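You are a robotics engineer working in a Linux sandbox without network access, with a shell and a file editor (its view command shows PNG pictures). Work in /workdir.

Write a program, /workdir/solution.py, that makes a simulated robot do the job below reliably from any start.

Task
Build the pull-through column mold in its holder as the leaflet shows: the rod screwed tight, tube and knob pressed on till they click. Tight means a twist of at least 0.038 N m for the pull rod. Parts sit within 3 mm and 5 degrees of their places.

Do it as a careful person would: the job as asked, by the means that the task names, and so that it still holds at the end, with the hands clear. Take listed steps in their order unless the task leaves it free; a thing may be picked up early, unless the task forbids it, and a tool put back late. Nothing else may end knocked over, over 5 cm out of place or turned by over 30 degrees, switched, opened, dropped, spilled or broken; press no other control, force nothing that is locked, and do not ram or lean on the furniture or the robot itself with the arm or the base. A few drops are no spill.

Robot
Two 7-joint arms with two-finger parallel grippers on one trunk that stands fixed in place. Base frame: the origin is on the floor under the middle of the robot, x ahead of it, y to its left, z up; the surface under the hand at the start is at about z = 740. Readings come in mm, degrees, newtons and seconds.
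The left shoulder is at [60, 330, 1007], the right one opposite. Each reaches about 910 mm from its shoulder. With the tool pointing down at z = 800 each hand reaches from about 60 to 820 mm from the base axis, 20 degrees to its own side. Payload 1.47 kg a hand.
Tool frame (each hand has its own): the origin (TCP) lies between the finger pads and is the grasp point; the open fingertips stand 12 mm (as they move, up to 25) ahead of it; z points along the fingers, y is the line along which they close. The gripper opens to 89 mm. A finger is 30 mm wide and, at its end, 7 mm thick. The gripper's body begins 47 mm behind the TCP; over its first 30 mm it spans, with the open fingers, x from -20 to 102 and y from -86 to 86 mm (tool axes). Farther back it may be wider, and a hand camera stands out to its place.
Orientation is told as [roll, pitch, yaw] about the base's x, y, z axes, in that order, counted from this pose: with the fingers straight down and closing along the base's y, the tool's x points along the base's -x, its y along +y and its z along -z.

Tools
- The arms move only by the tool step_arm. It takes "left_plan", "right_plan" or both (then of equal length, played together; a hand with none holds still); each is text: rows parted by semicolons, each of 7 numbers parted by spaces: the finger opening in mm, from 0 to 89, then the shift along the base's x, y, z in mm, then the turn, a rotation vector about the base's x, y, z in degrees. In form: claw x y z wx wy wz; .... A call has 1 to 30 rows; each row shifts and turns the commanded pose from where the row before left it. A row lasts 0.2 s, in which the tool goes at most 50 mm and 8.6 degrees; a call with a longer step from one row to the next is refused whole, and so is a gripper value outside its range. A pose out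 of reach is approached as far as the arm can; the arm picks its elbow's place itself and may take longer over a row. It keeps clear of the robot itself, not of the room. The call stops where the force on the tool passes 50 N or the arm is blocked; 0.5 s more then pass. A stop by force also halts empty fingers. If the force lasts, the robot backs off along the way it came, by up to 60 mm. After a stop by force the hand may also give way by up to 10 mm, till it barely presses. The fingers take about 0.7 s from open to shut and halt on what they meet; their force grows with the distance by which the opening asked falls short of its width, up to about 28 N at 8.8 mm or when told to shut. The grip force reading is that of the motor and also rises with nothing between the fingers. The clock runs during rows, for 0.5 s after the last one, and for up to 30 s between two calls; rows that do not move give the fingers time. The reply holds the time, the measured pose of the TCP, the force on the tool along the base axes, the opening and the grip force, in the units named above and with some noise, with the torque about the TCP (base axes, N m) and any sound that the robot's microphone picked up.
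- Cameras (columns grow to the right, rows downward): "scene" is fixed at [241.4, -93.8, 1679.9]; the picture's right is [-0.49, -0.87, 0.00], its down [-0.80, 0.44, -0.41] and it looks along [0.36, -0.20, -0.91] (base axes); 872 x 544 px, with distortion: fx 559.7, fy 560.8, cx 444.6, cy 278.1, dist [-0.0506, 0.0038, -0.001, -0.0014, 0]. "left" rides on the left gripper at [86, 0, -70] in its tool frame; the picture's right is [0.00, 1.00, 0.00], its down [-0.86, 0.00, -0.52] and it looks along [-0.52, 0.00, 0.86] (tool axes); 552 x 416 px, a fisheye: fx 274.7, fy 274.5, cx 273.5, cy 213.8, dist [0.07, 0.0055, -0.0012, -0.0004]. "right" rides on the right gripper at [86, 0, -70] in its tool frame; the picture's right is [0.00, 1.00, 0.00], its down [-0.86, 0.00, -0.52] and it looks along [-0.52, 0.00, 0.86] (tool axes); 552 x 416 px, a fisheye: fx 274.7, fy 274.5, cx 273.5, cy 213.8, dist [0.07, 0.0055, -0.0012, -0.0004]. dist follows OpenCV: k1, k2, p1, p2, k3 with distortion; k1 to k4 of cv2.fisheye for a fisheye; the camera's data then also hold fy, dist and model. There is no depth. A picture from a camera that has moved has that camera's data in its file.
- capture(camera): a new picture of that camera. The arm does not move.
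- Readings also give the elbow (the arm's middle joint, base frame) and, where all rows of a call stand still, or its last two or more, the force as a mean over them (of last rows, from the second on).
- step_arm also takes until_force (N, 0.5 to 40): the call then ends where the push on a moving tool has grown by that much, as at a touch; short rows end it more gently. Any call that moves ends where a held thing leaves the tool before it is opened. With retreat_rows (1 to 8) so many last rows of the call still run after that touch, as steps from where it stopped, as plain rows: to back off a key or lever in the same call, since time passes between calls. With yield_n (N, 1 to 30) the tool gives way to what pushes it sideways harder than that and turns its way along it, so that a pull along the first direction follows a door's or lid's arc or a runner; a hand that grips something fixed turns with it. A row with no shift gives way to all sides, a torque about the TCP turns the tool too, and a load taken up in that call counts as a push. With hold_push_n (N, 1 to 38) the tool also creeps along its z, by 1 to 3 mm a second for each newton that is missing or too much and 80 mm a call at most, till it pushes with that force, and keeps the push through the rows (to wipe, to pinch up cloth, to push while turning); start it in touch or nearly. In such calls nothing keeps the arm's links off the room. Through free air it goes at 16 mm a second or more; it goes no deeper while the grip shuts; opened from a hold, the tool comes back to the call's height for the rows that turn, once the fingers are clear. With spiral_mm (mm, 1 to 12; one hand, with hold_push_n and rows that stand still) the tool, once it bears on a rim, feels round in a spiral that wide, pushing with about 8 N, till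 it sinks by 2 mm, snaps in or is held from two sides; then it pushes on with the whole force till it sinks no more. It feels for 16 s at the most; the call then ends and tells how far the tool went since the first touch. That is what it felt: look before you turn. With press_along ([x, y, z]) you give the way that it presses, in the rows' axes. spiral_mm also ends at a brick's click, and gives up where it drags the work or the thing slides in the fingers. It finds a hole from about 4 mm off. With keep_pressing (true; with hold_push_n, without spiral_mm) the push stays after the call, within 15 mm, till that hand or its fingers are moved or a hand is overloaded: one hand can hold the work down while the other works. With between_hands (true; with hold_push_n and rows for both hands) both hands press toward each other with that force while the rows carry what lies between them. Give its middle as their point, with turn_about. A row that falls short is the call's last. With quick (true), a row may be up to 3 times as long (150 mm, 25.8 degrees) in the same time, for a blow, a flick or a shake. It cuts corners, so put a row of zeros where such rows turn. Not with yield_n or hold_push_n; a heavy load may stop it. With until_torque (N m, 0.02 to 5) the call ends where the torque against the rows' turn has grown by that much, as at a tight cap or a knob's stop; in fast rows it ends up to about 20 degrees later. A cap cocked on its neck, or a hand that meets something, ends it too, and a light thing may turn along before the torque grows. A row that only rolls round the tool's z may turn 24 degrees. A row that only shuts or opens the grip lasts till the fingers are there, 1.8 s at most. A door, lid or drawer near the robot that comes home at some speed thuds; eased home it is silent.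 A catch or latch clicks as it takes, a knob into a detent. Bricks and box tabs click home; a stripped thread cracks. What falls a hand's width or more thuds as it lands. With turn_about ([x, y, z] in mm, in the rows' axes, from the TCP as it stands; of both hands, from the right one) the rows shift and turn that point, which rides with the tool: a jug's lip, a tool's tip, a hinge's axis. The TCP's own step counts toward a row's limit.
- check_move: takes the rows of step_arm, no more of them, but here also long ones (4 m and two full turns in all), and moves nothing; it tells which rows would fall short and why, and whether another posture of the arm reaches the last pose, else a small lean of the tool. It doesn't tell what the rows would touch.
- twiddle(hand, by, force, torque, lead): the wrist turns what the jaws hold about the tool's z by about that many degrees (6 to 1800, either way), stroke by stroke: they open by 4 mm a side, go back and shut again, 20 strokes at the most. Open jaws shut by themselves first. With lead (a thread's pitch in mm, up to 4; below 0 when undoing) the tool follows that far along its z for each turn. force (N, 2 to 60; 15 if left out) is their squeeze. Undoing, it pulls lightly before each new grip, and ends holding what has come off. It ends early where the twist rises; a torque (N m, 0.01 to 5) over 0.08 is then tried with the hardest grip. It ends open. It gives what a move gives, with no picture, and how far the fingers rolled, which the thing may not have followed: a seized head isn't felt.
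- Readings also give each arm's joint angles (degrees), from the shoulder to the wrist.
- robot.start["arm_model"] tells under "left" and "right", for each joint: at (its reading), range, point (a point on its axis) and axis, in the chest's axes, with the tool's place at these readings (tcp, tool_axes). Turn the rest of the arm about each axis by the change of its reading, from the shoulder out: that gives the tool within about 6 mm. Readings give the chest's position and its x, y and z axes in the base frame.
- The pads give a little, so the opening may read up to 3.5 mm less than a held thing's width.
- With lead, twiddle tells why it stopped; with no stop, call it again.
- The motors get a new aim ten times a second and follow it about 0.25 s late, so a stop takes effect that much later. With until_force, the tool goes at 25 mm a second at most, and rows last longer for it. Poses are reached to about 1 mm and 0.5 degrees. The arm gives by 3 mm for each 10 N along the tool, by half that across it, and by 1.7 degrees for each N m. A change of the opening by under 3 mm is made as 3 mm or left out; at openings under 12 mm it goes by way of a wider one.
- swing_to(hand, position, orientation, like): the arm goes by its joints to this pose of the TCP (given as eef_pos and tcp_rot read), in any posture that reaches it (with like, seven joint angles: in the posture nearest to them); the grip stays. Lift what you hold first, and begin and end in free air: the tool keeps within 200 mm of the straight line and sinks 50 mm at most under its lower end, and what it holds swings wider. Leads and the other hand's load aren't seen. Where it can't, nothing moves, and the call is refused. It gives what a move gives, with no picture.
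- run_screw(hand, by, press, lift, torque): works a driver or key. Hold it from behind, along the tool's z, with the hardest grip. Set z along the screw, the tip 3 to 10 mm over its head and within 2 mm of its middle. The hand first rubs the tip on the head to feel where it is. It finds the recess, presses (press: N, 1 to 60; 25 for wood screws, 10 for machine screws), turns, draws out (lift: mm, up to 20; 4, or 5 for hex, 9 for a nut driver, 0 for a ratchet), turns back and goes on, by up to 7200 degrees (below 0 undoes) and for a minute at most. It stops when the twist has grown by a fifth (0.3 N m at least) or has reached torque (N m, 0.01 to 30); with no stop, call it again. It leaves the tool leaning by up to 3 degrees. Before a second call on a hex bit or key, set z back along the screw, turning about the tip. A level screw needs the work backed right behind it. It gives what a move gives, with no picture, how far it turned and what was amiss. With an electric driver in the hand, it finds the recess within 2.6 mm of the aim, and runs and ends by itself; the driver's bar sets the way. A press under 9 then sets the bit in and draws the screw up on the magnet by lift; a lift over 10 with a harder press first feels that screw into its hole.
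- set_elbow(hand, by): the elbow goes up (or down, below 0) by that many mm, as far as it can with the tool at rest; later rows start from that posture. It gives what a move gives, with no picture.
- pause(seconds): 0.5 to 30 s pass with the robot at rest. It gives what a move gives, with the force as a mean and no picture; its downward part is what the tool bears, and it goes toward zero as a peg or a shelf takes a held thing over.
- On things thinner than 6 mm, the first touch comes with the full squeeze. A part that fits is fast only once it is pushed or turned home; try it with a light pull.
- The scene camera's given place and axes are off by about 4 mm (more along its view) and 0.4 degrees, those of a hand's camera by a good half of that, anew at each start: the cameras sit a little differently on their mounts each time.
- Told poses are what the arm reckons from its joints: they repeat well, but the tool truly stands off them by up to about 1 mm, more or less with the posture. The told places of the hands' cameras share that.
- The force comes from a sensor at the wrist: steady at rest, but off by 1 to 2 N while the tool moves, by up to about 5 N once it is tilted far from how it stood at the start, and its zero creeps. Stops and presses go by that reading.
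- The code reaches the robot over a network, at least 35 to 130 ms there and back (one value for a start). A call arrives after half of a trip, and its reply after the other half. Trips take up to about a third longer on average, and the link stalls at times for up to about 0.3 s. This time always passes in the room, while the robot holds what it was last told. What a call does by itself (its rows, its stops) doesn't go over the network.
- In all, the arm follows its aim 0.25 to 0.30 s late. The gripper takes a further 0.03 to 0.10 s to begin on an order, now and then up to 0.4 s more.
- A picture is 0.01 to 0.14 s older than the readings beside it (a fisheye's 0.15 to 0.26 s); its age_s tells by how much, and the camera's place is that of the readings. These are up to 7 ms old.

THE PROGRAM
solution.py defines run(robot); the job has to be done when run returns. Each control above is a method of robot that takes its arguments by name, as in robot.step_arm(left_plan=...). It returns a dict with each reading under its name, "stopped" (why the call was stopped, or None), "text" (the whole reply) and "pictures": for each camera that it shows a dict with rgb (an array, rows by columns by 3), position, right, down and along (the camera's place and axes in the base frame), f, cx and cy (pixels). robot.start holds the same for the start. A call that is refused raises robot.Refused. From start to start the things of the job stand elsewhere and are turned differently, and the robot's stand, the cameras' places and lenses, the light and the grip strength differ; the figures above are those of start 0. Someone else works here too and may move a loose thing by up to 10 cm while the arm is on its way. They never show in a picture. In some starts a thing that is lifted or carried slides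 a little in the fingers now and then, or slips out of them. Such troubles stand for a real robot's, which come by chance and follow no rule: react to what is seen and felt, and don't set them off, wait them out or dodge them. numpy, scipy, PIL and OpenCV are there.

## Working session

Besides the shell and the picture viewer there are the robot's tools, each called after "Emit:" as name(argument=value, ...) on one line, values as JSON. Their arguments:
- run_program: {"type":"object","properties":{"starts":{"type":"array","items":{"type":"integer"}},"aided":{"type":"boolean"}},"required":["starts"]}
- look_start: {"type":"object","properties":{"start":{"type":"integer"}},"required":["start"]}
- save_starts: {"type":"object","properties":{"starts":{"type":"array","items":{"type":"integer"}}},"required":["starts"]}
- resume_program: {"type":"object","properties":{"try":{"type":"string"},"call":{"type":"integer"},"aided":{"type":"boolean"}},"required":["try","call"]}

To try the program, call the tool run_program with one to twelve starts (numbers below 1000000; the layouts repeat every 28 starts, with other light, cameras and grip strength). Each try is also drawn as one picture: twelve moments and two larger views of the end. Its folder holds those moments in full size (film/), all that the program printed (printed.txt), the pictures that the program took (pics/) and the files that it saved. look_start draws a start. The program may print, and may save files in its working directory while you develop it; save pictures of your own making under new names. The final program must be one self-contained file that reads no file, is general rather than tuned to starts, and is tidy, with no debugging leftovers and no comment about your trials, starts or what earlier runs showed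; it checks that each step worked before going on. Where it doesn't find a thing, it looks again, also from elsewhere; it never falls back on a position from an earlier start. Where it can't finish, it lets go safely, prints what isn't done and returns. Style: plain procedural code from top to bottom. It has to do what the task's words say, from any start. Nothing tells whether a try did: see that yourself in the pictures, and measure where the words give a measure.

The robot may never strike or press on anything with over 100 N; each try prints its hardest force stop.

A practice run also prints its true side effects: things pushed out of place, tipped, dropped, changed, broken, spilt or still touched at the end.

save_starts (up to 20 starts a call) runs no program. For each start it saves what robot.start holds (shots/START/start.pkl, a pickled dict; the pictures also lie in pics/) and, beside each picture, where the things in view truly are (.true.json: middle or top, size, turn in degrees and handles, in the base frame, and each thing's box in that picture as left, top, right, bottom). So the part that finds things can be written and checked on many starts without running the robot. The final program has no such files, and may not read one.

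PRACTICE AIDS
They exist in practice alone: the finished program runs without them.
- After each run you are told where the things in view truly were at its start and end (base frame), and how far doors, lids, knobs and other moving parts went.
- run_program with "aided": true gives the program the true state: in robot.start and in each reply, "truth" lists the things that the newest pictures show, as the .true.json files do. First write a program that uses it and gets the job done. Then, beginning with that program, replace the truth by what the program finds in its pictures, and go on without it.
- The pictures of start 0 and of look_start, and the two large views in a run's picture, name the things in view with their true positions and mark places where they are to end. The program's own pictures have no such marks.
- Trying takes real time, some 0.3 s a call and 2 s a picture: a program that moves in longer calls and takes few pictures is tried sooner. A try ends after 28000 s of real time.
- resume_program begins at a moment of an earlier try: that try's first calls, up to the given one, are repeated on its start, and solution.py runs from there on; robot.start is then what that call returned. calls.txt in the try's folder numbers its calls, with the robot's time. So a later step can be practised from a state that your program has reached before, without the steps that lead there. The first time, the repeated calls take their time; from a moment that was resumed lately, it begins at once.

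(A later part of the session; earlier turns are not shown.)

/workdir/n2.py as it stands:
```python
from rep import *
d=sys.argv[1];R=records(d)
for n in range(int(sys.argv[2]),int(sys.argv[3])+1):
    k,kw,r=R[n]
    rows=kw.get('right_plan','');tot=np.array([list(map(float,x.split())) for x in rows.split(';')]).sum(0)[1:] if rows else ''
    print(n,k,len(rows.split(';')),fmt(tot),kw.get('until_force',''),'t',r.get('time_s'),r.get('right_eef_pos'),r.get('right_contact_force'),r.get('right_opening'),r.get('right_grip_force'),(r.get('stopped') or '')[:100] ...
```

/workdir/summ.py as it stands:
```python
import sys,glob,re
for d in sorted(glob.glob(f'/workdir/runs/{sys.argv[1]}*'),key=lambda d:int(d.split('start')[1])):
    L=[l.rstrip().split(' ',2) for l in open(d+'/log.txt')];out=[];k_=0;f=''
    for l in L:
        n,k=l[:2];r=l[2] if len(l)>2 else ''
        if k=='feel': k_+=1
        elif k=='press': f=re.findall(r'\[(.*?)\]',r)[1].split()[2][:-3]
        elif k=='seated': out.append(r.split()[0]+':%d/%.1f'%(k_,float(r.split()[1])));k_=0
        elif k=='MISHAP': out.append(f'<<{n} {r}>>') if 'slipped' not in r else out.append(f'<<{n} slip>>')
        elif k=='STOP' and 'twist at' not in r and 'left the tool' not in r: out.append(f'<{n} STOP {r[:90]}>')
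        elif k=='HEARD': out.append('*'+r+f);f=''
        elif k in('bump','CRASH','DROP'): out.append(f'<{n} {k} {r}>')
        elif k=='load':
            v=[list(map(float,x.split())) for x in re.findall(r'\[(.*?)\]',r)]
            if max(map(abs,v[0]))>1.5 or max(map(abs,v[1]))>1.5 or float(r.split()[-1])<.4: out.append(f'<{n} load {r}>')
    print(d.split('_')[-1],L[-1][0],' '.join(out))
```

Emit:
run_program(starts=[19,23,4,29,30,31,32,33])

```text
start 19: the program ran to its end; ended at 699 s after 334 calls; force stops 0; side effects: none; picture: runs/029_start19/film.png
truly, at the start (base frame, mm): foot cup middle [505.0, -47.0, 752.0], turned 153.0 degrees; pattern screen middle [699.0, -485.0, 750.0], turned -57.0 degrees; guide lid middle [446.0, -416.0, 748.0], turned -39.0 degrees; pouring cone middle [684.0, -144.0, 762.0], turned 59.0 degrees; pull rod middle [596.0, -400.0, 821.0], turned 66.0 degrees; square tube middle [410.0, -151.0, 765.0], turned -130.0 degrees; pull knob middle [673.0, -317.0, 751.0], turned -42.0 degrees; parts block middle [583.0, -430.0, 755.0], turned -114.0 degrees; dripper middle [483.0, 60.0, 752.0], turned 90.0 degrees; bottle cap middle [543.0, 30.0, 755.0], turned 90.0 degrees; dripper middle [483.0, 120.0, 752.0], turned 90.0 degrees; bottle cap middle [608.0, 30.0, 755.0], turned 90.0 degrees; dripper middle [483.0, 180.0, 752.0], turned 90.0 degrees; bottle cap middle [673.0, 30.0, 755.0], turned 90.0 degrees
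truly, at the end (base frame, mm): foot cup middle [588.0, -280.0, 762.0], turned 90.0 degrees; pattern screen middle [588.0, -279.0, 765.0], turned 1.0 degrees; guide lid middle [588.0, -280.0, 861.0], turned 0.0 degrees; pouring cone middle [588.0, -280.0, 877.0], turned 92.0 degrees; pull rod middle [588.0, -279.0, 843.0], turned 67.0 degrees; square tube middle [588.0, -280.0, 809.0], turned -90.0 degrees; pull knob middle [588.0, -279.0, 921.0], turned -46.0 degrees; rosemary scent bottle middle [498.0, 395.0, 788.0], turned -87.0 degrees; parts block middle [583.0, -430.0, 755.0], turned -114.0 degrees; spearmint scent bottle middle [588.0, 415.0, 788.0], turned -86.0 degrees; dripper middle [483.0, 180.0, 752.0], turned 90.0 degrees; notched rail middle [473.0, 605.0, 750.0], turned -90.0 degrees; eucalyptus scent bottle middle [683.0, 385.0, 788.0], turned -96.0 degrees; notched rail middle [525.0, 605.0, 750.0], turned -90.0 degrees; dripper middle [483.0, 120.0, 752.0], turned 90.0 degrees
Mishap: the cup has slipped from the fingers.
The column mold is built.

start 23: the program ran to its end; ended at 684 s after 324 calls; force stops 0; side effects: none; picture: runs/029_start23/film.png
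truly, at the start (base frame, mm): foot cup middle [653.0, -274.0, 752.0], turned 82.0 degrees; pattern screen middle [549.0, -191.0, 750.0], turned 166.0 degrees; guide lid middle [436.0, -334.0, 748.0], turned 154.0 degrees; pouring cone middle [525.0, -315.0, 762.0], turned 109.0 degrees; pull rod middle [573.0, -534.0, 821.0], turned 112.0 degrees; square tube middle [707.0, -376.0, 765.0], turned -178.0 degrees; pull knob middle [488.0, -423.0, 751.0], turned 10.0 degrees; dripper middle [483.0, -40.0, 752.0], turned 90.0 degrees; dripper middle [483.0, 20.0, 752.0], turned 90.0 degrees; bottle cap middle [543.0, -70.0, 755.0], turned 90.0 degrees; dripper middle [483.0, 80.0, 752.0], turned 90.0 degrees; bottle cap middle [608.0, -70.0, 755.0], turned 90.0 degrees; bottle cap middle [673.0, -70.0, 755.0], turned 90.0 degrees; parts block middle [585.0, -563.0, 755.0], turned -68.0 degrees; rosemary scent bottle middle [498.0, 295.0, 788.0], turned -87.0 degrees
truly, at the end (base frame, mm): foot cup middle [589.0, -380.0, 762.0], turned 90.0 degrees; pattern screen middle [588.0, -380.0, 765.0], turned -179.0 degrees; guide lid middle [588.0, -380.0, 861.0], turned 180.0 degrees; pouring cone middle [588.0, -380.0, 877.0], turned 105.0 degrees; pull rod middle [588.0, -380.0, 843.0], turned 113.0 degrees; square tube middle [589.0, -380.0, 809.0], turned -90.0 degrees; pull knob middle [588.0, -380.0, 921.0], turned 19.0 degrees; rosemary scent bottle middle [498.0, 295.0, 788.0], turned -87.0 degrees; parts block middle [585.0, -563.0, 755.0], turned -68.0 degrees; notched rail middle [473.0, 505.0, 750.0], turned -90.0 degrees; spearmint scent bottle middle [588.0, 315.0, 788.0], turned -86.0 degrees; notched rail middle [525.0, 505.0, 750.0], turned -90.0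 degrees; light slat middle [498.0, 628.0, 749.0], turned 0.0 degrees
The column mold is built.

start 4: the program ran to its end; ended at 749 s after 367 calls; force stops 0; side effects: none; picture: runs/029_start4/film.png
truly, at the start (base frame, mm): foot cup middle [715.0, -187.0, 752.0], turned -12.0 degrees; pattern screen middle [726.0, -28.0, 750.0], turned 162.0 degrees; guide lid middle [562.0, -478.0, 748.0], turned -96.0 degrees; pouring cone middle [581.0, -527.0, 762.0], turned -101.0 degrees; pull rod middle [749.0, -323.0, 821.0], turned 116.0 degrees; square tube middle [510.0, -340.0, 765.0], turned -23.0 degrees; pull knob middle [417.0, -417.0, 751.0], turned -46.0 degrees; dripper middle [533.0, 60.0, 752.0], turned 90.0 degrees; bottle cap middle [593.0, 30.0, 755.0], turned 90.0 degrees; dripper middle [533.0, 120.0, 752.0], turned 90.0 degrees; bottle cap middle [658.0, 30.0, 755.0], turned 90.0 degrees; dripper middle [533.0, 180.0, 752.0], turned 90.0 degrees; bottle cap middle [723.0, 30.0, 755.0], turned 90.0 degrees
truly, at the end (base frame, mm): foot cup middle [638.0, -280.0, 762.0], turned 0.0 degrees; pattern screen middle [638.0, -281.0, 765.0], turned -179.0 degrees; guide lid middle [638.0, -280.0, 861.0], turned 0.0 degrees; pouring cone middle [639.0, -280.0, 877.0], turned -103.0 degrees; pull rod middle [638.0, -281.0, 843.0], turned 117.0 degrees; square tube middle [638.0, -280.0, 809.0], turned 90.0 degrees; pull knob middle [638.0, -281.0, 921.0], turned -47.0 degrees; rosemary scent bottle middle [548.0, 395.0, 788.0], turned -87.0 degrees; spearmint scent bottle middle [638.0, 415.0, 788.0], turned -86.0 degrees; dripper middle [533.0, 180.0, 752.0], turned 90.0 degrees; notched rail middle [523.0, 605.0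, 750.0], turned -90.0 degrees
Mishap: the fingers met something on their way to the cup.
The column mold is built.

start 29: the program ran to its end; ended at 826 s after 395 calls; force stops 0; side effects: none; picture: runs/029_start29/film.png
truly, at the start (base frame, mm): foot cup middle [592.0, -152.0, 752.0], turned -55.0 degrees; pattern screen middle [441.0, -313.0, 750.0], turned -174.0 degrees; guide lid middle [472.0, -178.0, 748.0], turned -34.0 degrees; pouring cone middle [598.0, -538.0, 757.0], turned 33.0 degrees; pull rod middle [562.0, -404.0, 821.0], turned 91.0 degrees; square tube middle [354.0, -157.0, 765.0], turned 95.0 degrees; pull knob middle [618.0, -590.0, 751.0], turned 30.0 degrees; bottle cap middle [543.0, 30.0, 755.0], turned 90.0 degrees; dripper middle [483.0, 60.0, 752.0], turned 90.0 degrees; parts block middle [563.0, -436.0, 755.0], turned -89.0 degrees; bottle cap middle [608.0, 30.0, 755.0], turned 90.0 degrees; dripper middle [483.0, 120.0, 752.0], turned 90.0 degrees; bottle cap middle [673.0, 30.0, 755.0], turned 90.0 degrees; dripper middle [483.0, 180.0, 752.0], turned 90.0 degrees; column mold leaflet middle [822.0, -396.0, 873.0], turned -84.0 degrees
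truly, at the end (base frame, mm): foot cup middle [589.0, -280.0, 762.0], turned -90.0 degrees; pattern screen middle [589.0, -280.0, 765.0], turned -179.0 degrees; guide lid middle [588.0, -280.0, 861.0], turned 0.0 degrees; pouring cone middle [589.0, -280.0, 877.0], turned 74.0 degrees; pull rod middle [589.0, -280.0, 843.0], turned 96.0 degrees; square tube middle [589.0, -280.0, 809.0], turned -90.0 degrees; pull knob middle [589.0, -280.0, 921.0], turned 36.0 degrees; rosemary scent bottle middle [498.0, 395.0, 788.0], turned -87.0 degrees; parts block middle [563.0, -436.0, 755.0], turned -89.0 degrees; spearmint scent bottle middle [588.0, 415.0, 788.0], turned -86.0 degrees; dripper middle [483.0, 180.0, 752.0], turned 90.0 degrees; notched rail middle [473.0, 605.0, 750.0], turned -90.0 degrees; eucalyptus scent bottle middle [683.0, 385.0, 788.0], turned -96.0 degrees; notched rail middle [525.0, 605.0, 750.0], turned -90.0 degrees; dripper middle [483.0, 120.0, 752.0], turned 90.0 degrees
Mishap: the fingers did not close on the cup.
Mishap: the fingers did not close on the cup.
Mishap: the cup has slipped from the fingers.
The column mold is built.

start 30: the program ran to its end; ended at 780 s after 402 calls; force stops 0; side effects: none; picture: runs/029_start30/film.png
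truly, at the start (base frame, mm): foot cup middle [556.0, -433.0, 752.0], turned 57.0 degrees; pattern screen middle [774.0, -230.0, 750.0], turned -15.0 degrees; guide lid middle [485.0, -186.0, 748.0], turned -128.0 degrees; pouring cone middle [758.0, -521.0, 762.0], turned 165.0 degrees; pull rod middle [646.0, -408.0, 821.0], turned 103.0 degrees; square tube middle [529.0, -305.0, 765.0], turned 63.0 degrees; pull knob middle [543.0, -549.0, 751.0], turned -177.0 degrees; dripper middle [533.0, 60.0, 752.0], turned 90.0 degrees; bottle cap middle [593.0, 30.0, 755.0], turned 90.0 degrees; dripper middle [533.0, 120.0, 752.0], turned 90.0 degrees; dripper middle [533.0, 180.0, 752.0], turned 90.0 degrees; bottle cap middle [658.0, 30.0, 755.0], turned 90.0 degrees; parts block middle [654.0, -440.0, 755.0], turned -77.0 degrees
truly, at the end (base frame, mm): foot cup middle [639.0, -279.0, 762.0], turned 90.0 degrees; pattern screen middle [639.0, -279.0, 765.0], turned 91.0 degrees; guide lid middle [638.0, -279.0, 861.0], turned -90.0 degrees; pouring cone middle [639.0, -279.0, 877.0], turned 172.0 degrees; pull rod middle [639.0, -279.0, 843.0], turned 105.0 degrees; square tube middle [639.0, -279.0, 809.0], turned 90.0 degrees; pull knob middle [639.0, -279.0, 921.0], turned 179.0 degrees; rosemary scent bottle middle [548.0, 395.0, 788.0], turned -87.0 degrees; parts block middle [654.0, -440.0, 755.0], turned -76.0 degrees; spearmint scent bottle middle [638.0, 415.0, 788.0], turned -86.0 degrees; dripper middle [533.0, 180.0, 752.0], turned 90.0 degrees; notched rail middle [523.0, 605.0, 750.0], turned -90.0 degrees
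The column mold is built.

start 31: the program ran to its end; ended at 827 s after 402 calls; force stops 0; side effects: none; picture: runs/029_start31/film.png
truly, at the start (base frame, mm): foot cup middle [586.0, -159.0, 752.0], turned -99.0 degrees; pattern screen middle [488.0, -151.0, 750.0], turned 146.0 degrees; guide lid middle [593.0, -569.0, 748.0], turned 114.0 degrees; pouring cone middle [518.0, -368.0, 762.0], turned -21.0 degrees; pull rod middle [647.0, -398.0, 821.0], turned 83.0 degrees; square tube middle [648.0, -57.0, 765.0], turned 2.0 degrees; pull knob middle [555.0, -92.0, 751.0], turned -101.0 degrees; bottle cap middle [543.0, 30.0, 755.0], turned 90.0 degrees; dripper middle [483.0, 60.0, 752.0], turned 90.0 degrees; bottle cap middle [608.0, 30.0, 755.0], turned 90.0 degrees; dripper middle [483.0, 120.0, 752.0], turned 90.0 degrees; parts block middle [643.0, -430.0, 755.0], turned -97.0 degrees; dripper middle [483.0, 180.0, 752.0], turned 90.0 degrees; bottle cap middle [673.0, 30.0, 755.0], turned 90.0 degrees
truly, at the end (base frame, mm): foot cup middle [589.0, -279.0, 762.0], turned -90.0 degrees; pattern screen middle [589.0, -279.0, 765.0], turned -179.0 degrees; guide lid middle [588.0, -279.0, 861.0], turned -180.0 degrees; pouring cone middle [589.0, -280.0, 877.0], turned -27.0 degrees; pull rod middle [589.0, -279.0, 843.0], turned 84.0 degrees; square tube middle [589.0, -279.0, 809.0], turned 90.0 degrees; pull knob middle [589.0, -279.0, 921.0], turned -107.0 degrees; rosemary scent bottle middle [498.0, 395.0, 788.0], turned -87.0 degrees; spearmint scent bottle middle [588.0, 415.0, 788.0], turned -86.0 degrees; parts block middle [643.0, -430.0, 755.0], turned -97.0 degrees; dripper middle [483.0, 180.0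, 752.0], turned 90.0 degrees; notched rail middle [473.0, 605.0, 750.0], turned -90.0 degrees; eucalyptus scent bottle middle [683.0, 385.0, 788.0], turned -96.0 degrees; notched rail middle [525.0, 605.0, 750.0], turned -90.0 degrees; dripper middle [483.0, 120.0, 752.0], turned 90.0 degrees
Mishap: the fingers did not close on the lid.
Mishap: the lid has slid too far in the fingers.
The column mold is built.

start 32: the program ran to its end; ended at 712 s after 353 calls; force stops 0; side effects: none; picture: runs/029_start32/film.png
truly, at the start (base frame, mm): foot cup middle [715.0, -187.0, 752.0], turned -12.0 degrees; pattern screen middle [726.0, -28.0, 750.0], turned 162.0 degrees; guide lid middle [562.0, -478.0, 748.0], turned -96.0 degrees; pouring cone middle [581.0, -527.0, 762.0], turned -101.0 degrees; pull rod middle [749.0, -323.0, 821.0], turned 116.0 degrees; square tube middle [510.0, -340.0, 765.0], turned -23.0 degrees; pull knob middle [417.0, -417.0, 751.0], turned -46.0 degrees; dripper middle [533.0, 60.0, 752.0], turned 90.0 degrees; bottle cap middle [593.0, 30.0, 755.0], turned 90.0 degrees; dripper middle [533.0, 120.0, 752.0], turned 90.0 degrees; bottle cap middle [658.0, 30.0, 755.0], turned 90.0 degrees; dripper middle [533.0, 180.0, 752.0], turned 90.0 degrees; bottle cap middle [723.0, 30.0, 755.0], turned 90.0 degrees
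truly, at the end (base frame, mm): foot cup middle [638.0, -280.0, 762.0], turned 0.0 degrees; pattern screen middle [638.0, -279.0, 765.0], turned -179.0 degrees; guide lid middle [638.0, -279.0, 861.0], turned 0.0 degrees; pouring cone middle [638.0, -279.0, 877.0], turned -96.0 degrees; pull rod middle [638.0, -279.0, 843.0], turned 117.0 degrees; square tube middle [638.0, -280.0, 809.0], turned 90.0 degrees; pull knob middle [638.0, -279.0, 921.0], turned -47.0 degrees; rosemary scent bottle middle [548.0, 395.0, 788.0], turned -87.0 degrees; spearmint scent bottle middle [638.0, 415.0, 788.0], turned -86.0 degrees; dripper middle [533.0, 180.0, 752.0], turned 90.0 degrees; notched rail middle [523.0, 605.0, 750.0], turned -90.0 degrees
The column mold is built.

start 33: the program ran to its end; ended at 743 s after 350 calls; force stops 0; side effects: none; picture: runs/029_start33/film.png
truly, at the start (base frame, mm): foot cup middle [436.0, -177.0, 752.0], turned 53.0 degrees; pattern screen middle [676.0, -215.0, 750.0], turned -73.0 degrees; guide lid middle [532.0, -121.0, 748.0], turned -26.0 degrees; pouring cone middle [696.0, -411.0, 762.0], turned 36.0 degrees; pull rod middle [620.0, -412.0, 821.0], turned 90.0 degrees; square tube middle [678.0, -71.0, 765.0], turned 148.0 degrees; pull knob middle [487.0, -308.0, 751.0], turned -175.0 degrees; dripper middle [483.0, 60.0, 752.0], turned 90.0 degrees; bottle cap middle [543.0, 30.0, 755.0], turned 90.0 degrees; dripper middle [483.0, 120.0, 752.0], turned 90.0 degrees; parts block middle [620.0, -444.0, 755.0], turned -90.0 degrees; bottle cap middle [608.0, 30.0, 755.0], turned 90.0 degrees; dripper middle [483.0, 180.0, 752.0], turned 90.0 degrees; bottle cap middle [673.0, 30.0, 755.0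], turned 90.0 degrees
truly, at the end (base frame, mm): foot cup middle [588.0, -280.0, 762.0], turned 90.0 degrees; pattern screen middle [589.0, -280.0, 765.0], turned -89.0 degrees; guide lid middle [588.0, -280.0, 861.0], turned 0.0 degrees; pouring cone middle [589.0, -280.0, 877.0], turned 71.0 degrees; pull rod middle [589.0, -280.0, 843.0], turned 86.0 degrees; square tube middle [588.0, -280.0, 809.0], turned -90.0 degrees; pull knob middle [589.0, -280.0, 921.0], turned -164.0 degrees; rosemary scent bottle middle [498.0, 395.0, 788.0], turned -87.0 degrees; parts block middle [620.0, -444.0, 755.0], turned -90.0 degrees; spearmint scent bottle middle [588.0, 415.0, 788.0], turned -86.0 degrees; dripper middle [483.0, 180.0, 752.0], turned 90.0 degrees; notched rail middle [473.0, 605.0, 750.0], turned -90.0 degrees; eucalyptus scent bottle middle [683.0, 385.0, 788.0], turned -96.0 degrees; notched rail middle [525.0, 605.0, 750.0], turned -90.0 degrees; dripper middle [483.0, 120.0, 752.0], turned 90.0 degrees
Mishap: the tube has slipped from the fingers.
The column mold is built.
```

```bash
cd /workdir; cp solution.py w/sol_029.py; python summ.py 029; grep -v route runs/029_start29/log.txt | awk '$1<=125' | cut -c1-200 | grep -v "stock \(cone\|knob\|block\|lid\|rod\|tube\|screen\)\|calibrate"; grep -v route runs/029_start4/log.txt | awk '$1<=75' | cut -c1-200 | grep -v "stock \(cone\|knob\|block\|lid\|rod\|tube\|screen\)\|calibrate"
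```

```text
start4 365 <40 bump [0.51 0.05 -7.24] [0.00 -0.20 1.70]> <<41 the fingers met something on their way to the cup>> cup:1/-0.7 screen:1/0.6 rod:1/-0.4 tube:16/-0.2 *snap2 lid:1/1.9 <306 load cone [-2.38 -0.04 -0.10] [0.04 -3.51 0.00] 0.74> cone:8/0.4 knob:1/-0.0 *snap19
start19 332 <<41 slip>> cup:1/-1.4 screen:1/0.4 rod:2/-0.2 tube:6/-3.2 *snap28 lid:3/1.8 cone:1/-0.5 knob:1/0.1 *snap19
start23 322 cup:1/-1.1 screen:2/-0.3 rod:1/-0.3 <179 load tube [2.42 -0.20 5.41] [0.01 -0.54 -0.06] 0.86> tube:1/-0.7 *snap29 lid:1/1.4 cone:2/0.2 knob:1/0.4 *snap11
start29 393 <<41 the fingers did not close on the cup>> <<71 the fingers did not close on the cup>> <<100 slip>> cup:2/-1.0 screen:7/-0.2 rod:1/0.2 tube:1/-2.5 *snap16 lid:1/2.0 cone:5/0.8 knob:1/-0.2 *snap20
start30 400 cup:1/-0.4 screen:3/-0.3 rod:1/-0.1 tube:3/0.4 *snap24 lid:46/2.3 cone:3/0.7 knob:1/0.6 *snap16
start31 400 cup:1/-0.8 screen:1/-0.2 rod:1/-0.8 tube:10/-0.3 *snap15 <<207 the fingers did not close on the lid>> <<270 the lid has slid too far in the fingers>> lid:12/2.0 cone:1/-0.1 knob:1/0.0 *snap22
start32 351 cup:3/-0.4 screen:2/0.3 rod:1/-0.2 tube:18/-0.3 *snap28 lid:8/2.3 cone:2/0.5 knob:1/0.2 *snap24
start33 348 cup:2/-0.3 screen:1/-0.2 <95 load rod [0.13 0.04 12.03] [-0.03 0.11 0.00] 0.81> rod:1/-0.3 *thud <<136 slip>> <169 load tube [0.83 0.17 3.45] [0.02 -0.93 0.03] 0.93> tube:5/-0.4 *snap19 lid:14/2.3 cone:1/0.3 knob:1/0.1 *snap22
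32 holder [587.86 -279.86 740.42] -0.20
32 near_seat cup [-0.22 -0.33 9.32] [1.53 0.61 0.12] (0.24 0.29) -0.21 [-0.01]
32 stock cup (2.22 2.07 0.58) ([591.63 -151.80 752.92] 0.00 35.12)
32 plan cup 0.88 ([591.63 -151.80 775.11 215.12 0.00 0.00] 71.40 [587.86 -279.86 785.11 179.80 0.00 -0.00] 71.40 [0.00 0.00 34.70])
35 locate cup [0.27 0.13 -0.44] [-0.15 -0.09 0.09] 0.75 1.75 [0.84]
39 gripped cup 45.60 19.70 [-1.50 -1.00 5.60] [-1.10 0.10 1.62]
41 MISHAP the fingers did not close on the cup
62 near_seat cup [-1.79 -0.21 4.07] [-0.82 -0.00 0.31] (0.33 0.32) -0.00 [-0.01]
62 stock cup (2.26 2.11 0.62) ([592.54 -150.31 752.92] 0.00 35.29)
62 plan cup 0.83 ([592.54 -150.31 775.11 215.29 0.00 -0.00] 71.40 [587.86 -279.86 785.11 179.80 0.00 -0.00] 71.40 [0.00 0.00 34.70])
65 locate cup [0.73 0.08 -0.42] [0.11 -0.01 -0.05] 0.81 2.03 [0.84]
69 gripped cup 48.10 0.00 [-0.30 0.10 -0.10] [-0.33 0.23 -0.19]
71 MISHAP the fingers did not close on the cup
92 near_seat cup [0.03 1.84 10.40] [-0.79 -0.39 0.34] (0.25 0.30) -0.14 [-0.01]
92 stock cup (2.57 2.36 0.59) ([655.84 -145.49 752.92] 0.00 37.21)
92 plan cup 0.89 ([655.84 -145.49 775.11 217.21 -0.00 -0.00] 71.40 [587.86 -279.86 785.11 179.80 0.00 -0.00] 71.40 [0.00 0.00 34.70])
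95 locate cup [0.04 0.48 -0.45] [0.12 0.23 0.14] 0.78 1.96 [0.84]
99 gripped cup 47.50 17.80 [-0.80 -0.20 3.60] [-0.36 -0.56 1.84]
100 STOP stopped in row 10 (right hand): the held thing left the tool; the commanded pose is now the measured one
100 MISHAP the cup has slipped from the fingers
121 near_seat cup [0.23 -0.42 10.61] [0.52 -0.09 0.19] (0.26 0.28) -0.26 [-0.01]
121 stock cup (2.27 2.12 0.57) ([656.09 -143.33 752.92] 0.00 37.25)
121 plan cup 1.02 ([656.09 -143.33 775.11 217.25 0.00 -0.00] 71.40 [587.86 -279.86 785.11 179.80 0.00 -0.00] 64.40 [0.00 0.00 34.70])
124 locate cup [0.11 -0.71 -0.23] [-0.17 0.05 0.19] 0.75 1.80 [0.85]
33 holder [637.33 -279.26 740.11] -0.05
33 near_seat cup [0.49 -0.58 9.84] [1.72 -0.22 0.35] (0.24 0.26) -0.37 [-0.01]
33 stock cup (2.59 2.47 0.55) ([714.02 -186.62 752.61] 0.00 77.78)
33 plan cup 0.98 ([714.02 -186.62 774.81 167.78 0.00 -0.00] 71.40 [637.33 -279.26 784.81 179.95 0.00 -0.00] 71.40 [0.00 0.00 34.70])
36 locate cup [0.45 -0.19 -0.45] [-0.12 -0.11 0.19] 0.82 2.05 [0.83]
40 bump [0.51 0.05 -7.24] [0.00 -0.20 1.70]
41 MISHAP the fingers met something on their way to the cup
64 near_seat cup [0.95 -1.68 11.79] [-0.04 -0.03 -0.10] (0.21 0.26) -0.37 [-0.01]
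64 stock cup (2.46 2.29 0.55) ([707.72 -133.07 752.61] 0.00 79.18)
64 plan cup 1.05 ([707.72 -133.07 774.81 169.18 0.00 -0.00] 71.40 [637.33 -279.26 784.81 179.95 0.00 -0.00] 71.40 [0.00 0.00 34.70])
68 locate cup [0.25 -0.06 -0.15] [0.14 0.01 0.05] 0.78 1.96 [0.84]
72 gripped cup 50.00 5.10 [0.30 -0.30 2.80] [-0.57 -0.21 1.05]
```

```bash
cd /workdir && python n2.py 029_start29 37 42; python n2.py 029_start29 68 70;  python n2.py 029_start29 98 101; python n2.py 029_start29 127 131; python n2.py 029_start19 39 42; grep -h "gripped cup" runs/02[1789]*/log.txt | awk '{print $4"/"$5}' | tr '\n' ' '; echo; grep -h "gripped cone" runs/02[1789]*/log.txt | awk '{print $4"/"$5}' | tr '\n' ' '; echo; for s in 4 19 23 29 30 31 32 33; do echo $s $(grep "feel lid" runs/029_start$s/log.txt | head -16 | sed 's/.*) (\(.*\)) \[.*/\1/' | awk '{printf "%.1f,%.1f:%.1f ", $1,$2,$4}'); done;  grep -v route runs/029_start31/log.txt | awk '$1>=195 && $1<=275' | cut -c1-200 | grep -v "stock \(cone\|knob\|block\|rod\|tube\|screen\)\|calibrate\|slid?"
```

```text
37 step_arm 1 [0.10 0.10 -10.41 -0.15 -0.18 0.08]  t 77.1 [592.1, -150.9, 829.9] [0.1, 0.0, 0.4] 70.7 0.0 
38 step_arm 12 [0.01 -0.29 -55.06 -0.01 0.02 0.00] 4 t 80.1 [592.0, -151.2, 774.2] [-0.2, 0.1, -0.1] 70.7 0.1 
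39 step_arm 1 [0.00 0.00 0.00 0.00 0.00 0.00]  t 81.4 [592.7, -150.9, 776.3] [-1.5, -1.0, 5.6] 45.6 19.7 
40 step_arm 1 [0.00 0.00 0.00 0.00 0.00 0.00]  t 83.1 [592.7, -151.2, 776.8] [0.0, 0.1, 0.2] 71.3 0.0 
41 step_arm 7 [-0.16 0.14 65.00 0.00 0.00 0.00]  t 85.1 [592.2, -150.9, 839.7] [0.1, 0.1, -0.1] 71.3 0.1 
42 step_arm 1 [0.00 0.00 0.00 0.00 0.00 0.00]  t 86.1 [592.2, -151.0, 839.8] [0.1, 0.1, -0.1] 88.8 0.1 
68 step_arm 12 [-0.14 -0.05 -55.10 0.05 0.01 -0.04] 4 t 135.6 [593.4, -149.8, 774.4] [-0.1, -0.1, 0.0] 70.7 0.0 
69 step_arm 1 [0.00 0.00 0.00 0.00 0.00 0.00]  t 136.6 [593.4, -149.9, 774.5] [-0.3, 0.1, -0.1] 48.1 0.0 
70 step_arm 1 [0.00 0.00 0.00 0.00 0.00 0.00]  t 137.6 [593.4, -149.9, 774.5] [-0.2, 0.0, -0.1] 70.7 0.1 
98 step_arm 11 [-0.34 0.30 -54.99 0.01 0.08 0.01] 4 t 198.3 [656.8, -145.3, 774.8] [0.1, 0.2, 0.3] 70.7 0.1 
99 step_arm 1 [0.00 0.00 0.00 0.00 0.00 0.00]  t 199.5 [656.6, -145.3, 776.5] [-0.8, -0.2, 3.6] 47.5 17.8 
100 step_arm 10 [0.00 0.00 45.00 0.00 0.00 0.00] 15 t 201.8 [656.7, -145.7, 817.0] [-0.1, 0.1, 0.2] 48.1 0.1 stopped in row 10 (right hand): the held thing left the tool; the commanded pose is now the measured
101 step_arm 1 [0.00 0.00 0.00 0.00 0.00 0.00]  t 203.0 [656.6, -145.8, 817.0] [0.0, 0.0, 0.1] 88.8 0.0 
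127 step_arm 11 [-0.15 -0.07 -54.90 0.03 0.00 -0.07] 4 t 252.4 [656.9, -143.7, 774.3] [0.1, 0.0, 0.1] 71.6 0.0 
128 step_arm 1 [0.00 0.00 0.00 0.00 0.00 0.00]  t 254.2 [656.6, -144.0, 775.6] [0.4, 0.5, 3.1] 49.1 5.8 
129 step_arm 10 [0.00 0.00 45.00 0.00 0.00 0.00] 15 t 256.8 [656.5, -143.8, 820.0] [-0.1, 0.0, -0.4] 49.1 6.2 
130 step_arm 8 [-68.27 -136.24 1.02 0.06 -0.17 -37.87]  t 259.0 [587.6, -280.3, 820.6] [-0.1, 0.0, -0.3] 49.1 5.8 
131 pause 1   t 260.1 [587.9, -279.9, 820.6] [0.0, 0.0, -0.2] 49.1 5.5 
39 step_arm 1 [0.00 0.00 0.00 0.00 0.00 0.00]  t 78.7 [503.8, -46.2, 776.0] [-0.1, 0.0, 4.0] 49.6 4.3 
40 step_arm 10 [0.00 0.00 45.00 0.00 0.00 0.00] 15 t 81.3 [503.5, -46.3, 818.9] [-0.1, 0.3, -0.5] 49.6 3.8 
41 step_arm 12 [83.44 -232.89 2.46 0.58 -0.33 -63.37]  t 83.2 [549.7, -174.0, 821.6] [0.0, 0.6, 0.3] 48.0 0.1 stopped in row 7 (right hand): the held thing left the tool; the commanded pose is now the measured 
42 step_arm 1 [0.00 0.00 0.00 0.00 0.00 0.00]  t 84.4 [549.4, -174.0, 821.7] [0.0, 0.3, 0.5] 88.8 0.2 
49.60/4.70 49.60/6.00 49.60/4.30 49.90/4.50 49.60/4.50 49.70/5.90 50.00/5.20 49.60/6.20 49.70/4.70 50.10/5.00 49.60/4.00 50.10/4.60 49.70/5.90 50.00/5.20 49.70/4.10 49.90/4.80 49.60/3.90 50.20/5.40 49.60/4.50 49.50/5.80 49.50/4.80 49.50/5.90 49.90/4.80 50.30/5.20 49.90/4.60 49.60/4.40 49.90/5.40 49.50/4.20 49.10/5.00 49.30/7.10 49.60/4.30 49.60/4.00 49.50/4.10 45.60/19.70 48.10/0.00 47.50/17.80 49.10/5.80 50.00/4.70 50.00/4.40 49.70/6.20 50.40/5.20 50.00/5.10 
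50.10/8.10 50.00/12.30 49.60/8.60 49.10/6.90 50.40/9.30 47.50/0.00 49.20/9.40 50.00/7.90 50.00/9.80 50.00/10.00 49.70/7.30 49.20/6.30 50.10/8.70 50.10/10.00 49.60/8.20 49.70/6.20 50.20/9.70 50.20/9.50 49.20/7.30 48.80/7.10 49.30/9.20 50.30/7.90 49.90/8.30 49.50/7.80 49.50/8.70 50.00/11.50 49.90/11.10 49.60/9.20 48.80/4.70 49.70/10.90 49.30/9.90 50.00/9.20 49.70/9.60 49.30/5.30 50.40/7.70 
4 0.2,-0.2:1.9
19 0.2,-0.3:2.6 0.1,0.8:2.3 -0.3,0.4:1.5
23 0.5,0.1:1.4
29 0.5,-0.2:2.0
30 0.3,-0.2:2.8 -0.3,-0.3:2.7 -0.3,0.3:3.0 0.8,0.2:2.8 0.4,0.7:3.3 0.4,0.6:2.6 0.4,-0.8:4.0 0.1,0.1:2.7 -0.2,0.2:2.5 -0.4,0.6:3.1 -0.7,0.4:2.8 -1.0,-0.5:3.3 -0.6,-0.1:2.5 -0.4,-0.3:2.6 0.4,0.6:3.0 -1.6,1.0:3.9
31 0.6,0.5:2.8 -0.2,0.1:4.0 0.8,-0.2:3.2 1.3,0.2:2.9 0.8,0.4:2.8 1.0,0.5:2.8 1.7,1.3:4.1 0.6,0.4:2.7 0.8,0.5:2.8 0.8,0.4:3.0 -0.2,1.2:3.9 0.1,-0.3:2.1
32 0.5,-0.3:2.2 -0.6,0.2:3.1 -0.1,-0.3:2.9 1.6,0.8:4.7 -0.0,-0.1:2.8 0.2,0.2:2.7 -0.5,1.2:3.5 -0.4,-0.3:2.3
33 -0.1,0.1:2.7 0.4,-0.1:2.6 -0.3,-0.7:3.1 0.7,-0.1:2.9 -0.7,0.4:3.1 0.9,1.5:4.5 0.5,-0.4:2.7 0.2,-0.8:3.4 0.3,0.1:2.6 -0.7,-0.1:2.5 0.4,-0.4:2.5 0.4,-0.1:2.5 -0.2,-0.3:2.7 -0.2,-0.0:2.3
198 near_seat tube [1.49 -0.75 -2.13] [-0.62 -1.11 -0.25] (0.80 0.43) 1.09 [0.62]
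198 plan lid 0.80 ([592.78 -568.72 765.27 203.80 -0.00 -0.00] 64 [587.92 -278.90 878.24 179.90 0.00 -0.00] 64 [0.00 0.00 24.58])
201 locate lid [0.45 -0.62 -0.20] [0.32 -0.26 -0.20] 0.97 1.43 [0.84]
205 gripped lid 0.00 22.60 [-0.30 0.00 0.20] [0.43 -0.11 -0.27]
207 MISHAP the fingers did not close on the lid
228 near_seat tube [-0.22 -0.35 -2.33] [-0.29 -0.04 -0.17] (0.92 0.47) 1.30 [0.74]
228 near_seat lid [-0.46 -0.72 3.23] [0.31 -0.00 -0.14] (0.40 0.44) 0.21 [-0.01]
228 stock lid (2.02 1.76 0.73) ([677.18 -551.43 748.69] 0.00 20.06)
228 plan lid 0.94 ([677.18 -551.43 765.27 110.06 -0.00 -0.00] 64 [587.92 -278.90 878.24 179.90 0.00 -0.00] 64 [0.00 0.00 24.58])
231 locate lid [0.67 -0.59 -0.21] [-0.62 -0.24 -0.09] 0.95 1.38 [0.83]
235 gripped lid 50.00 28.00 [-0.30 -0.30 0.20] [-0.12 -1.30 -0.66]
239 load lid [-0.03 0.03 0.08] [-0.01 -0.01 0.02] 0.73
239 rim tube [-0.00 0.02 0.03 -0.00 -0.00 0.00 0.07 -0.09 0.00 0.00 0.02] [0.72 0.74]
243 load lid [0.12 0.06 -0.05] [0.00 -0.07 0.01] 0.67
243 rim tube [0.03 0.03 -0.00 0.00 -0.01 0.00 0.21 0.03 -0.00 0.00 0.09] [0.64 0.77]
246 feel lid (0.00 0.00 0.00) (0.58 0.48 -0.06 2.75) [-0.30 0.40 0.70]
248 feel lid (-0.40 0.00 0.00) (-0.16 0.14 -0.06 3.95) [0.10 0.70 -0.10]
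250 feel lid (1.20 0.00 0.00) (0.82 -0.21 -0.06 3.16) [-0.60 1.00 0.20]
252 feel lid (1.00 0.40 0.40) (1.33 0.18 0.34 2.85) [-0.30 0.30 0.50]
254 feel lid (1.20 0.60 0.00) (0.84 0.44 0.34 2.75) [-0.40 0.30 0.50]
256 load lid [-0.16 0.08 0.03] [-0.01 0.01 0.03] 0.60
258 feel lid (1.20 0.60 -0.40) (0.98 0.51 -0.39 2.83) [-0.30 0.20 0.10]
260 feel lid (1.40 0.80 0.00) (1.69 1.27 -0.39 4.14) [-0.80 0.00 0.20]
262 feel lid (0.80 0.20 0.40) (0.62 0.40 0.61 2.73) [-0.40 0.00 0.60]
264 feel lid (1.00 0.20 0.80) (0.79 0.46 0.61 2.83) [-0.80 0.40 0.20]
266 feel lid (0.20 1.20 0.40) (0.83 0.37 0.61 3.04) [-0.30 -0.20 0.30]
268 load lid [-0.12 0.10 0.07] [0.01 0.02 0.01] 0.60
270 feel lid (0.00 1.40 0.40) (-0.22 1.17 0.10 3.85) [0.00 -0.40 0.40]
270 MISHAP the lid has slid too far in the fingers
```

```bash
cd /workdir && for s in 029_start32 029_start4 029_start31 028_start22; do echo $s; grep "plan tube\|feel tube\|load tube\|rim cup\|near_seat cup\|near_seat tube\|seated tube" runs/$s/log.txt | awk '$1>45' | cut -c1-170 | head -32 | sed 's/feel tube//'; done
```

```text
029_start32
61 near_seat cup [-0.27 0.04 0.04] [0.10 -0.26 -0.14] (0.81 0.30) 1.85 [0.83]
72 rim cup [0.02 -0.14 -0.03 0.00 0.00 0.00 -0.04 -0.02 0.00 -0.00 0.05] [0.67 0.77]
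131 plan tube 3.61 ([484.04 -330.59 770.67 162.68 -13.40 -42.96] 64 [637.59 -273.15 837.67 269.91 -45.00 0.07] 64 [-5.39 0.00 77.39])
142 load tube [-0.63 0.25 0.42] [-0.01 -0.02 0.05] 0.91
142 rim cup [-0.02 0.02 0.01 -0.00 -0.00 0.00 0.00 0.00 0.00 0.00 0.00] [0.90 0.00]
147 load tube [0.07 0.04 -0.03] [0.01 0.00 -0.02] 0.91
147 rim cup [0.00 0.01 -0.00 0.00 0.00 -0.00 0.01 0.03 -0.00 -0.00 0.03] [0.91 0.76]
150  (0.00 0.00 0.00) (0.57 -0.59 0.19 13.55) [0.20 -0.40 0.90]
152  (0.00 0.20 0.00) (-0.26 1.25 -0.26 14.34) [-0.20 -0.30 0.40]
154  (-0.20 -0.20 0.00) (-0.02 -0.69 0.22 13.15) [0.30 -0.60 0.80]
156  (-0.20 -0.20 0.00) (-1.15 -0.36 -0.16 13.44) [0.10 -0.20 0.50]
158  (-0.40 -0.20 0.00) (0.07 -0.76 -0.03 13.27) [0.10 -0.60 0.00]
160 load tube [0.00 -0.01 -0.01] [0.01 0.00 -0.02] 0.97
162  (-0.40 -0.20 0.00) (-0.83 -0.65 0.08 13.27) [0.20 -0.60 -0.20]
164  (-0.40 0.00 0.40) (-0.10 1.66 0.62 14.31) [0.20 -0.10 0.30]
166  (-0.40 0.00 0.40) (-0.63 -0.51 0.01 13.06) [0.20 -0.30 0.20]
168  (-0.40 0.00 0.40) (-0.41 -0.51 0.49 12.96) [-0.20 -0.60 0.20]
170  (-0.40 0.00 0.40) (0.29 -0.21 0.46 13.56) [0.00 -0.40 0.30]
172 load tube [-0.02 -0.01 0.01] [-0.01 0.01 -0.00] 0.94
174  (-0.60 0.00 0.40) (-0.13 0.17 0.47 13.77) [0.50 -0.40 -0.10]
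176  (-0.20 -0.40 -0.40) (-1.05 -0.06 -0.20 13.65) [0.20 -0.20 0.00]
178  (-0.20 -0.40 -0.40) (-0.63 -0.73 -0.75 13.07) [0.30 -0.50 0.30]
180  (-0.20 -0.40 -0.40) (-0.27 -0.13 -0.22 13.57) [0.40 -0.30 0.80]
182  (-0.60 -1.00 0.40) (-0.54 -0.89 0.30 12.53) [0.30 -0.20 -0.60]
184 load tube [-0.04 0.00 0.01] [-0.01 0.01 0.00] 0.97
186  (-1.60 -2.00 0.40) (-0.75 -1.73 0.32 13.01) [0.30 0.00 0.30]
188  (0.60 -2.00 0.40) (0.18 -1.96 0.29 12.99) [0.00 -0.20 0.40]
190  (-0.60 -1.20 0.40) (-0.37 -1.46 0.79 -0.31) [0.10 -0.30 0.10]
192 load tube [0.06 0.00 -0.03] [0.01 0.00 -0.02] 0.99
192 seated tube -0.33 [-0.10 -0.20 0.00]
201 near_seat tube [0.10 0.03 -0.88] [0.06 -0.66 0.10] (0.73 0.40) 1.07 [0.62]
226 near_seat tube [1.89 -0.46 -1.97] [-0.50 -1.11 0.06] (0.85 0.39) 1.20 [0.61]
029_start4
64 near_seat cup [0.95 -1.68 11.79] [-0.04 -0.03 -0.10] (0.21 0.26) -0.37 [-0.01]
90 near_seat cup [0.30 0.43 -0.86] [0.26 0.13 0.06] (0.80 0.25) 1.77 [0.86]
103 rim cup [0.00 -0.02 -0.00 0.00 -0.00 -0.00 0.07 0.23 -0.00 0.00 0.07] [0.72 0.75]
160 plan tube 3.61 ([483.77 -331.02 770.50 162.59 -13.47 -42.94] 64 [637.98 -273.51 837.50 269.96 -45.00 0.03] 64 [-5.39 0.00 77.39])
171 load tube [-0.75 0.11 0.28] [-0.06 -0.02 0.09] 0.87
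171 rim cup [-0.05 -0.01 0.02 -0.01 -0.00 0.01 0.00 0.00 0.00 0.00 0.00] [0.87 0.00]
176 load tube [0.06 0.01 -0.03] [-0.04 0.01 0.03] 0.95
176 rim cup [0.00 -0.00 0.00 -0.00 0.00 0.00 0.00 -0.01 -0.00 -0.00 0.10] [0.95 0.71]
179  (0.00 0.00 0.00) (-0.09 -0.47 -0.04 14.35) [-0.20 -1.30 0.40]
181  (0.00 0.40 0.00) (0.11 0.73 -0.04 14.35) [0.10 -1.20 0.40]
183  (0.80 -0.20 0.00) (1.10 -1.21 -0.07 13.76) [0.00 -1.20 0.10]
185  (1.00 -0.40 0.00) (1.00 0.67 0.00 14.11) [0.20 -1.50 0.20]
187  (1.00 -0.40 0.00) (1.01 -1.21 -0.04 13.66) [0.20 -1.40 0.00]
189 load tube [0.01 -0.01 -0.02] [-0.02 0.02 0.01] 0.99
191  (1.20 -0.40 0.00) (0.50 0.23 0.04 14.10) [0.00 -1.40 0.00]
193  (1.40 -0.40 -0.40) (1.35 -0.86 -0.57 14.29) [0.00 -1.60 0.10]
195  (0.60 -0.60 0.40) (0.85 0.02 0.54 14.23) [0.10 -1.30 0.10]
197  (0.80 -0.60 0.00) (1.38 -0.15 -0.02 14.12) [0.20 -1.40 0.20]
199  (0.20 -1.60 0.40) (0.35 -2.02 0.51 12.77) [0.20 -1.60 0.40]
201 load tube [0.03 -0.00 -0.01] [-0.01 0.00 0.00] 0.92
203  (0.20 -1.80 0.40) (0.04 -2.13 0.44 12.88) [-0.10 -1.30 0.10]
205  (0.20 -1.80 0.40) (-0.05 -1.89 0.49 12.20) [0.00 -1.30 -0.80]
207  (0.20 -1.80 0.40) (0.33 -1.42 0.48 12.61) [0.20 -1.60 0.20]
209  (-1.00 -2.80 0.40) (-0.51 -2.49 0.01 12.66) [0.80 -1.00 -0.30]
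211  (-0.60 -1.80 0.00) (-1.00 -1.58 0.03 12.80) [1.10 -1.20 -0.60]
213 load tube [-0.03 -0.02 0.01] [0.02 0.01 -0.02] 0.97
215  (-0.40 -1.60 0.00) (-0.43 -2.23 0.02 -0.22) [0.10 -1.20 0.10]
217 load tube [0.03 -0.01 -0.02] [-0.01 0.01 0.01] 0.96
217 seated tube -0.23 [0.10 -1.20 0.00]
226 near_seat tube [0.41 -0.95 -1.12] [-0.24 -0.74 -0.35] (0.83 0.38) 1.24 [0.62]
246 near_seat tube [1.37 -1.37 -2.15] [-0.28 -0.93 -0.20] (0.84 0.37) 1.21 [0.60]
029_start31
58 near_seat cup [0.56 0.27 -0.54] [-0.05 -0.13 -0.04] (0.79 0.30) 1.81 [0.86]
69 rim cup [-0.03 -0.03 0.07 -0.00 0.00 0.00 0.21 0.12 -0.00 0.00 0.03] [0.80 0.70]
126 plan tube 3.99 ([635.05 -52.36 773.20 163.00 -13.16 -43.03] 64 [588.60 -271.71 823.20 270.00 -45.00 0.00] 64 [-7.51 0.00 62.51])
137 load tube [-0.25 -0.31 0.24] [0.02 -0.02 -0.09] 0.68
137 rim cup [-0.04 -0.05 0.12 0.00 -0.00 -0.01 -0.02 -0.10 -0.00 0.00 -0.00] [0.75 0.99]
142 load tube [-0.07 -0.04 0.35] [0.01 -0.03 -0.02] 0.91
142 rim cup [-0.02 -0.01 0.13 0.00 -0.00 -0.00 -0.21 0.08 -0.00 0.00 0.16] [0.91 0.62]
145  (0.00 0.00 0.00) (0.78 0.03 -0.04 13.64) [-2.00 1.20 0.30]
147  (-0.20 0.00 0.00) (-0.29 -0.41 -0.08 13.42) [-2.00 1.30 0.30]
149  (-0.20 0.40 0.00) (-0.14 1.32 -0.09 14.36) [-2.30 1.80 1.00]
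151  (0.00 0.00 0.00) (0.46 -0.17 0.39 13.14) [-1.80 1.50 0.60]
153  (0.00 0.00 0.40) (-0.24 -0.57 0.39 13.14) [-2.10 1.70 0.70]
155 load tube [-0.10 -0.01 0.10] [-0.02 -0.00 0.01] 0.92
157  (0.00 0.00 0.40) (-0.58 1.09 0.42 14.46) [-2.20 1.70 0.80]
159  (0.40 -0.80 0.40) (0.51 -0.87 0.45 12.94) [-2.60 2.00 0.20]
161  (0.40 -0.60 0.00) (0.40 -1.12 -0.08 12.76) [-2.30 1.90 0.50]
163  (0.40 -0.60 -0.40) (0.41 -0.73 -0.45 13.17) [-2.40 1.50 0.80]
165  (-0.60 -1.80 0.40) (0.01 -1.30 0.25 -0.37) [-2.50 1.90 1.20]
167 load tube [0.03 0.04 -0.03] [-0.00 0.00 0.01] 0.88
167 seated tube -0.27 [-2.30 1.90 1.10]
176 near_seat tube [0.52 0.31 -0.80] [-0.19 -0.60 -0.23] (0.77 0.46) 1.11 [0.61]
198 near_seat tube [1.49 -0.75 -2.13] [-0.62 -1.11 -0.25] (0.80 0.43) 1.09 [0.62]
228 near_seat tube [-0.22 -0.35 -2.33] [-0.29 -0.04 -0.17] (0.92 0.47) 1.30 [0.74]
297 near_seat tube [-0.28 -0.22 -2.35] [0.06 -0.14 0.08] (0.86 0.57) 1.00 [0.76]
028_start22
55 near_seat cup [-0.09 -0.15 -0.54] [0.22 -0.05 0.03] (0.78 0.22) 1.73 [0.85]
66 rim cup [-0.05 -0.06 0.09 0.00 0.00 0.00 0.17 -0.12 0.00 0.00 0.01] [0.74 0.77]
123 plan tube 2.83 ([482.33 -84.04 769.35 266.02 59.86 -4.17] 64 [587.85 -276.45 839.14 269.77 -30.00 0.12] 64 [-3.81 0.00 78.60])
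134 load tube [-0.19 0.21 3.82] [0.01 -0.33 0.02] 0.95
134 rim cup [0.01 0.02 -0.00 0.00 -0.00 -0.00 0.04 0.11 0.00 0.00 0.06] [0.94 0.93]
139 load tube [0.12 -0.00 -0.10] [0.01 0.01 -0.01] 0.96
139 rim cup [0.00 -0.00 -0.01 0.00 -0.00 -0.00 0.03 0.01 -0.00 -0.00 -0.00] [0.96 0.58]
142  (0.00 0.00 0.00) (0.68 0.30 0.10 13.24) [-0.60 -0.30 0.10]
144  (-0.20 0.00 0.00) (-0.06 0.16 0.10 12.71) [-0.30 -0.20 0.40]
146  (-0.40 -0.40 0.00) (-0.49 0.15 -0.45 13.05) [-0.60 -0.60 -0.10]
148  (-0.40 -0.60 0.00) (-0.24 -0.41 0.05 11.54) [-0.40 -0.20 -1.10]
150  (-0.60 -0.80 0.00) (-0.71 -1.15 0.10 11.25) [-0.50 -0.30 -1.00]
152 load tube [0.03 0.02 -0.05] [0.01 -0.02 -0.00] 0.95
154  (-0.40 -1.20 0.00) (-0.69 -1.18 -0.01 11.64) [-0.40 -0.40 -1.10]
156  (-0.20 -1.40 0.40) (-0.40 -1.30 0.49 11.98) [-0.70 -0.20 -0.10]
158  (-1.20 -1.40 0.00) (-0.82 -1.50 0.04 12.18) [-0.40 -0.10 0.00]
160  (0.00 -1.20 0.00) (-0.32 -1.29 0.04 11.78) [-0.70 -0.30 -0.40]
162  (0.20 -1.20 0.00) (-0.43 -1.18 0.19 12.33) [-0.40 0.00 0.00]
164 load tube [-0.42 -0.02 0.13] [0.01 -0.32 -0.02] 0.97
164 rim cup [0.10 0.01 -0.03 0.00 0.01 0.00 -0.12 -0.14 0.00 0.00 0.08] [0.95 0.71]
166  (0.00 0.00 0.00) (0.27 -0.55 0.03 13.30) [-0.70 -0.60 0.10]
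168  (0.00 0.40 0.00) (0.12 1.33 -0.48 14.78) [-0.40 -0.40 0.10]
170  (-0.20 -0.40 0.00) (-0.14 -1.06 0.03 12.75) [-0.50 -0.50 -0.50]
172  (-0.60 -0.80 0.00) (-0.06 -0.77 0.08 -0.22) [-0.60 -0.50 0.50]
174 load tube [0.20 0.04 -0.09] [-0.01 0.09 0.01] 0.96
174 seated tube -0.24 [-0.70 -0.30 0.60]
183 near_seat tube [0.11 0.28 -1.05] [-0.19 -0.50 -0.44] (0.80 0.39) 1.25 [0.63]
206 near_seat tube [1.45 -0.72 -2.22] [-0.51 -0.90 -0.31] (0.84 0.31) 1.21 [0.59]
```

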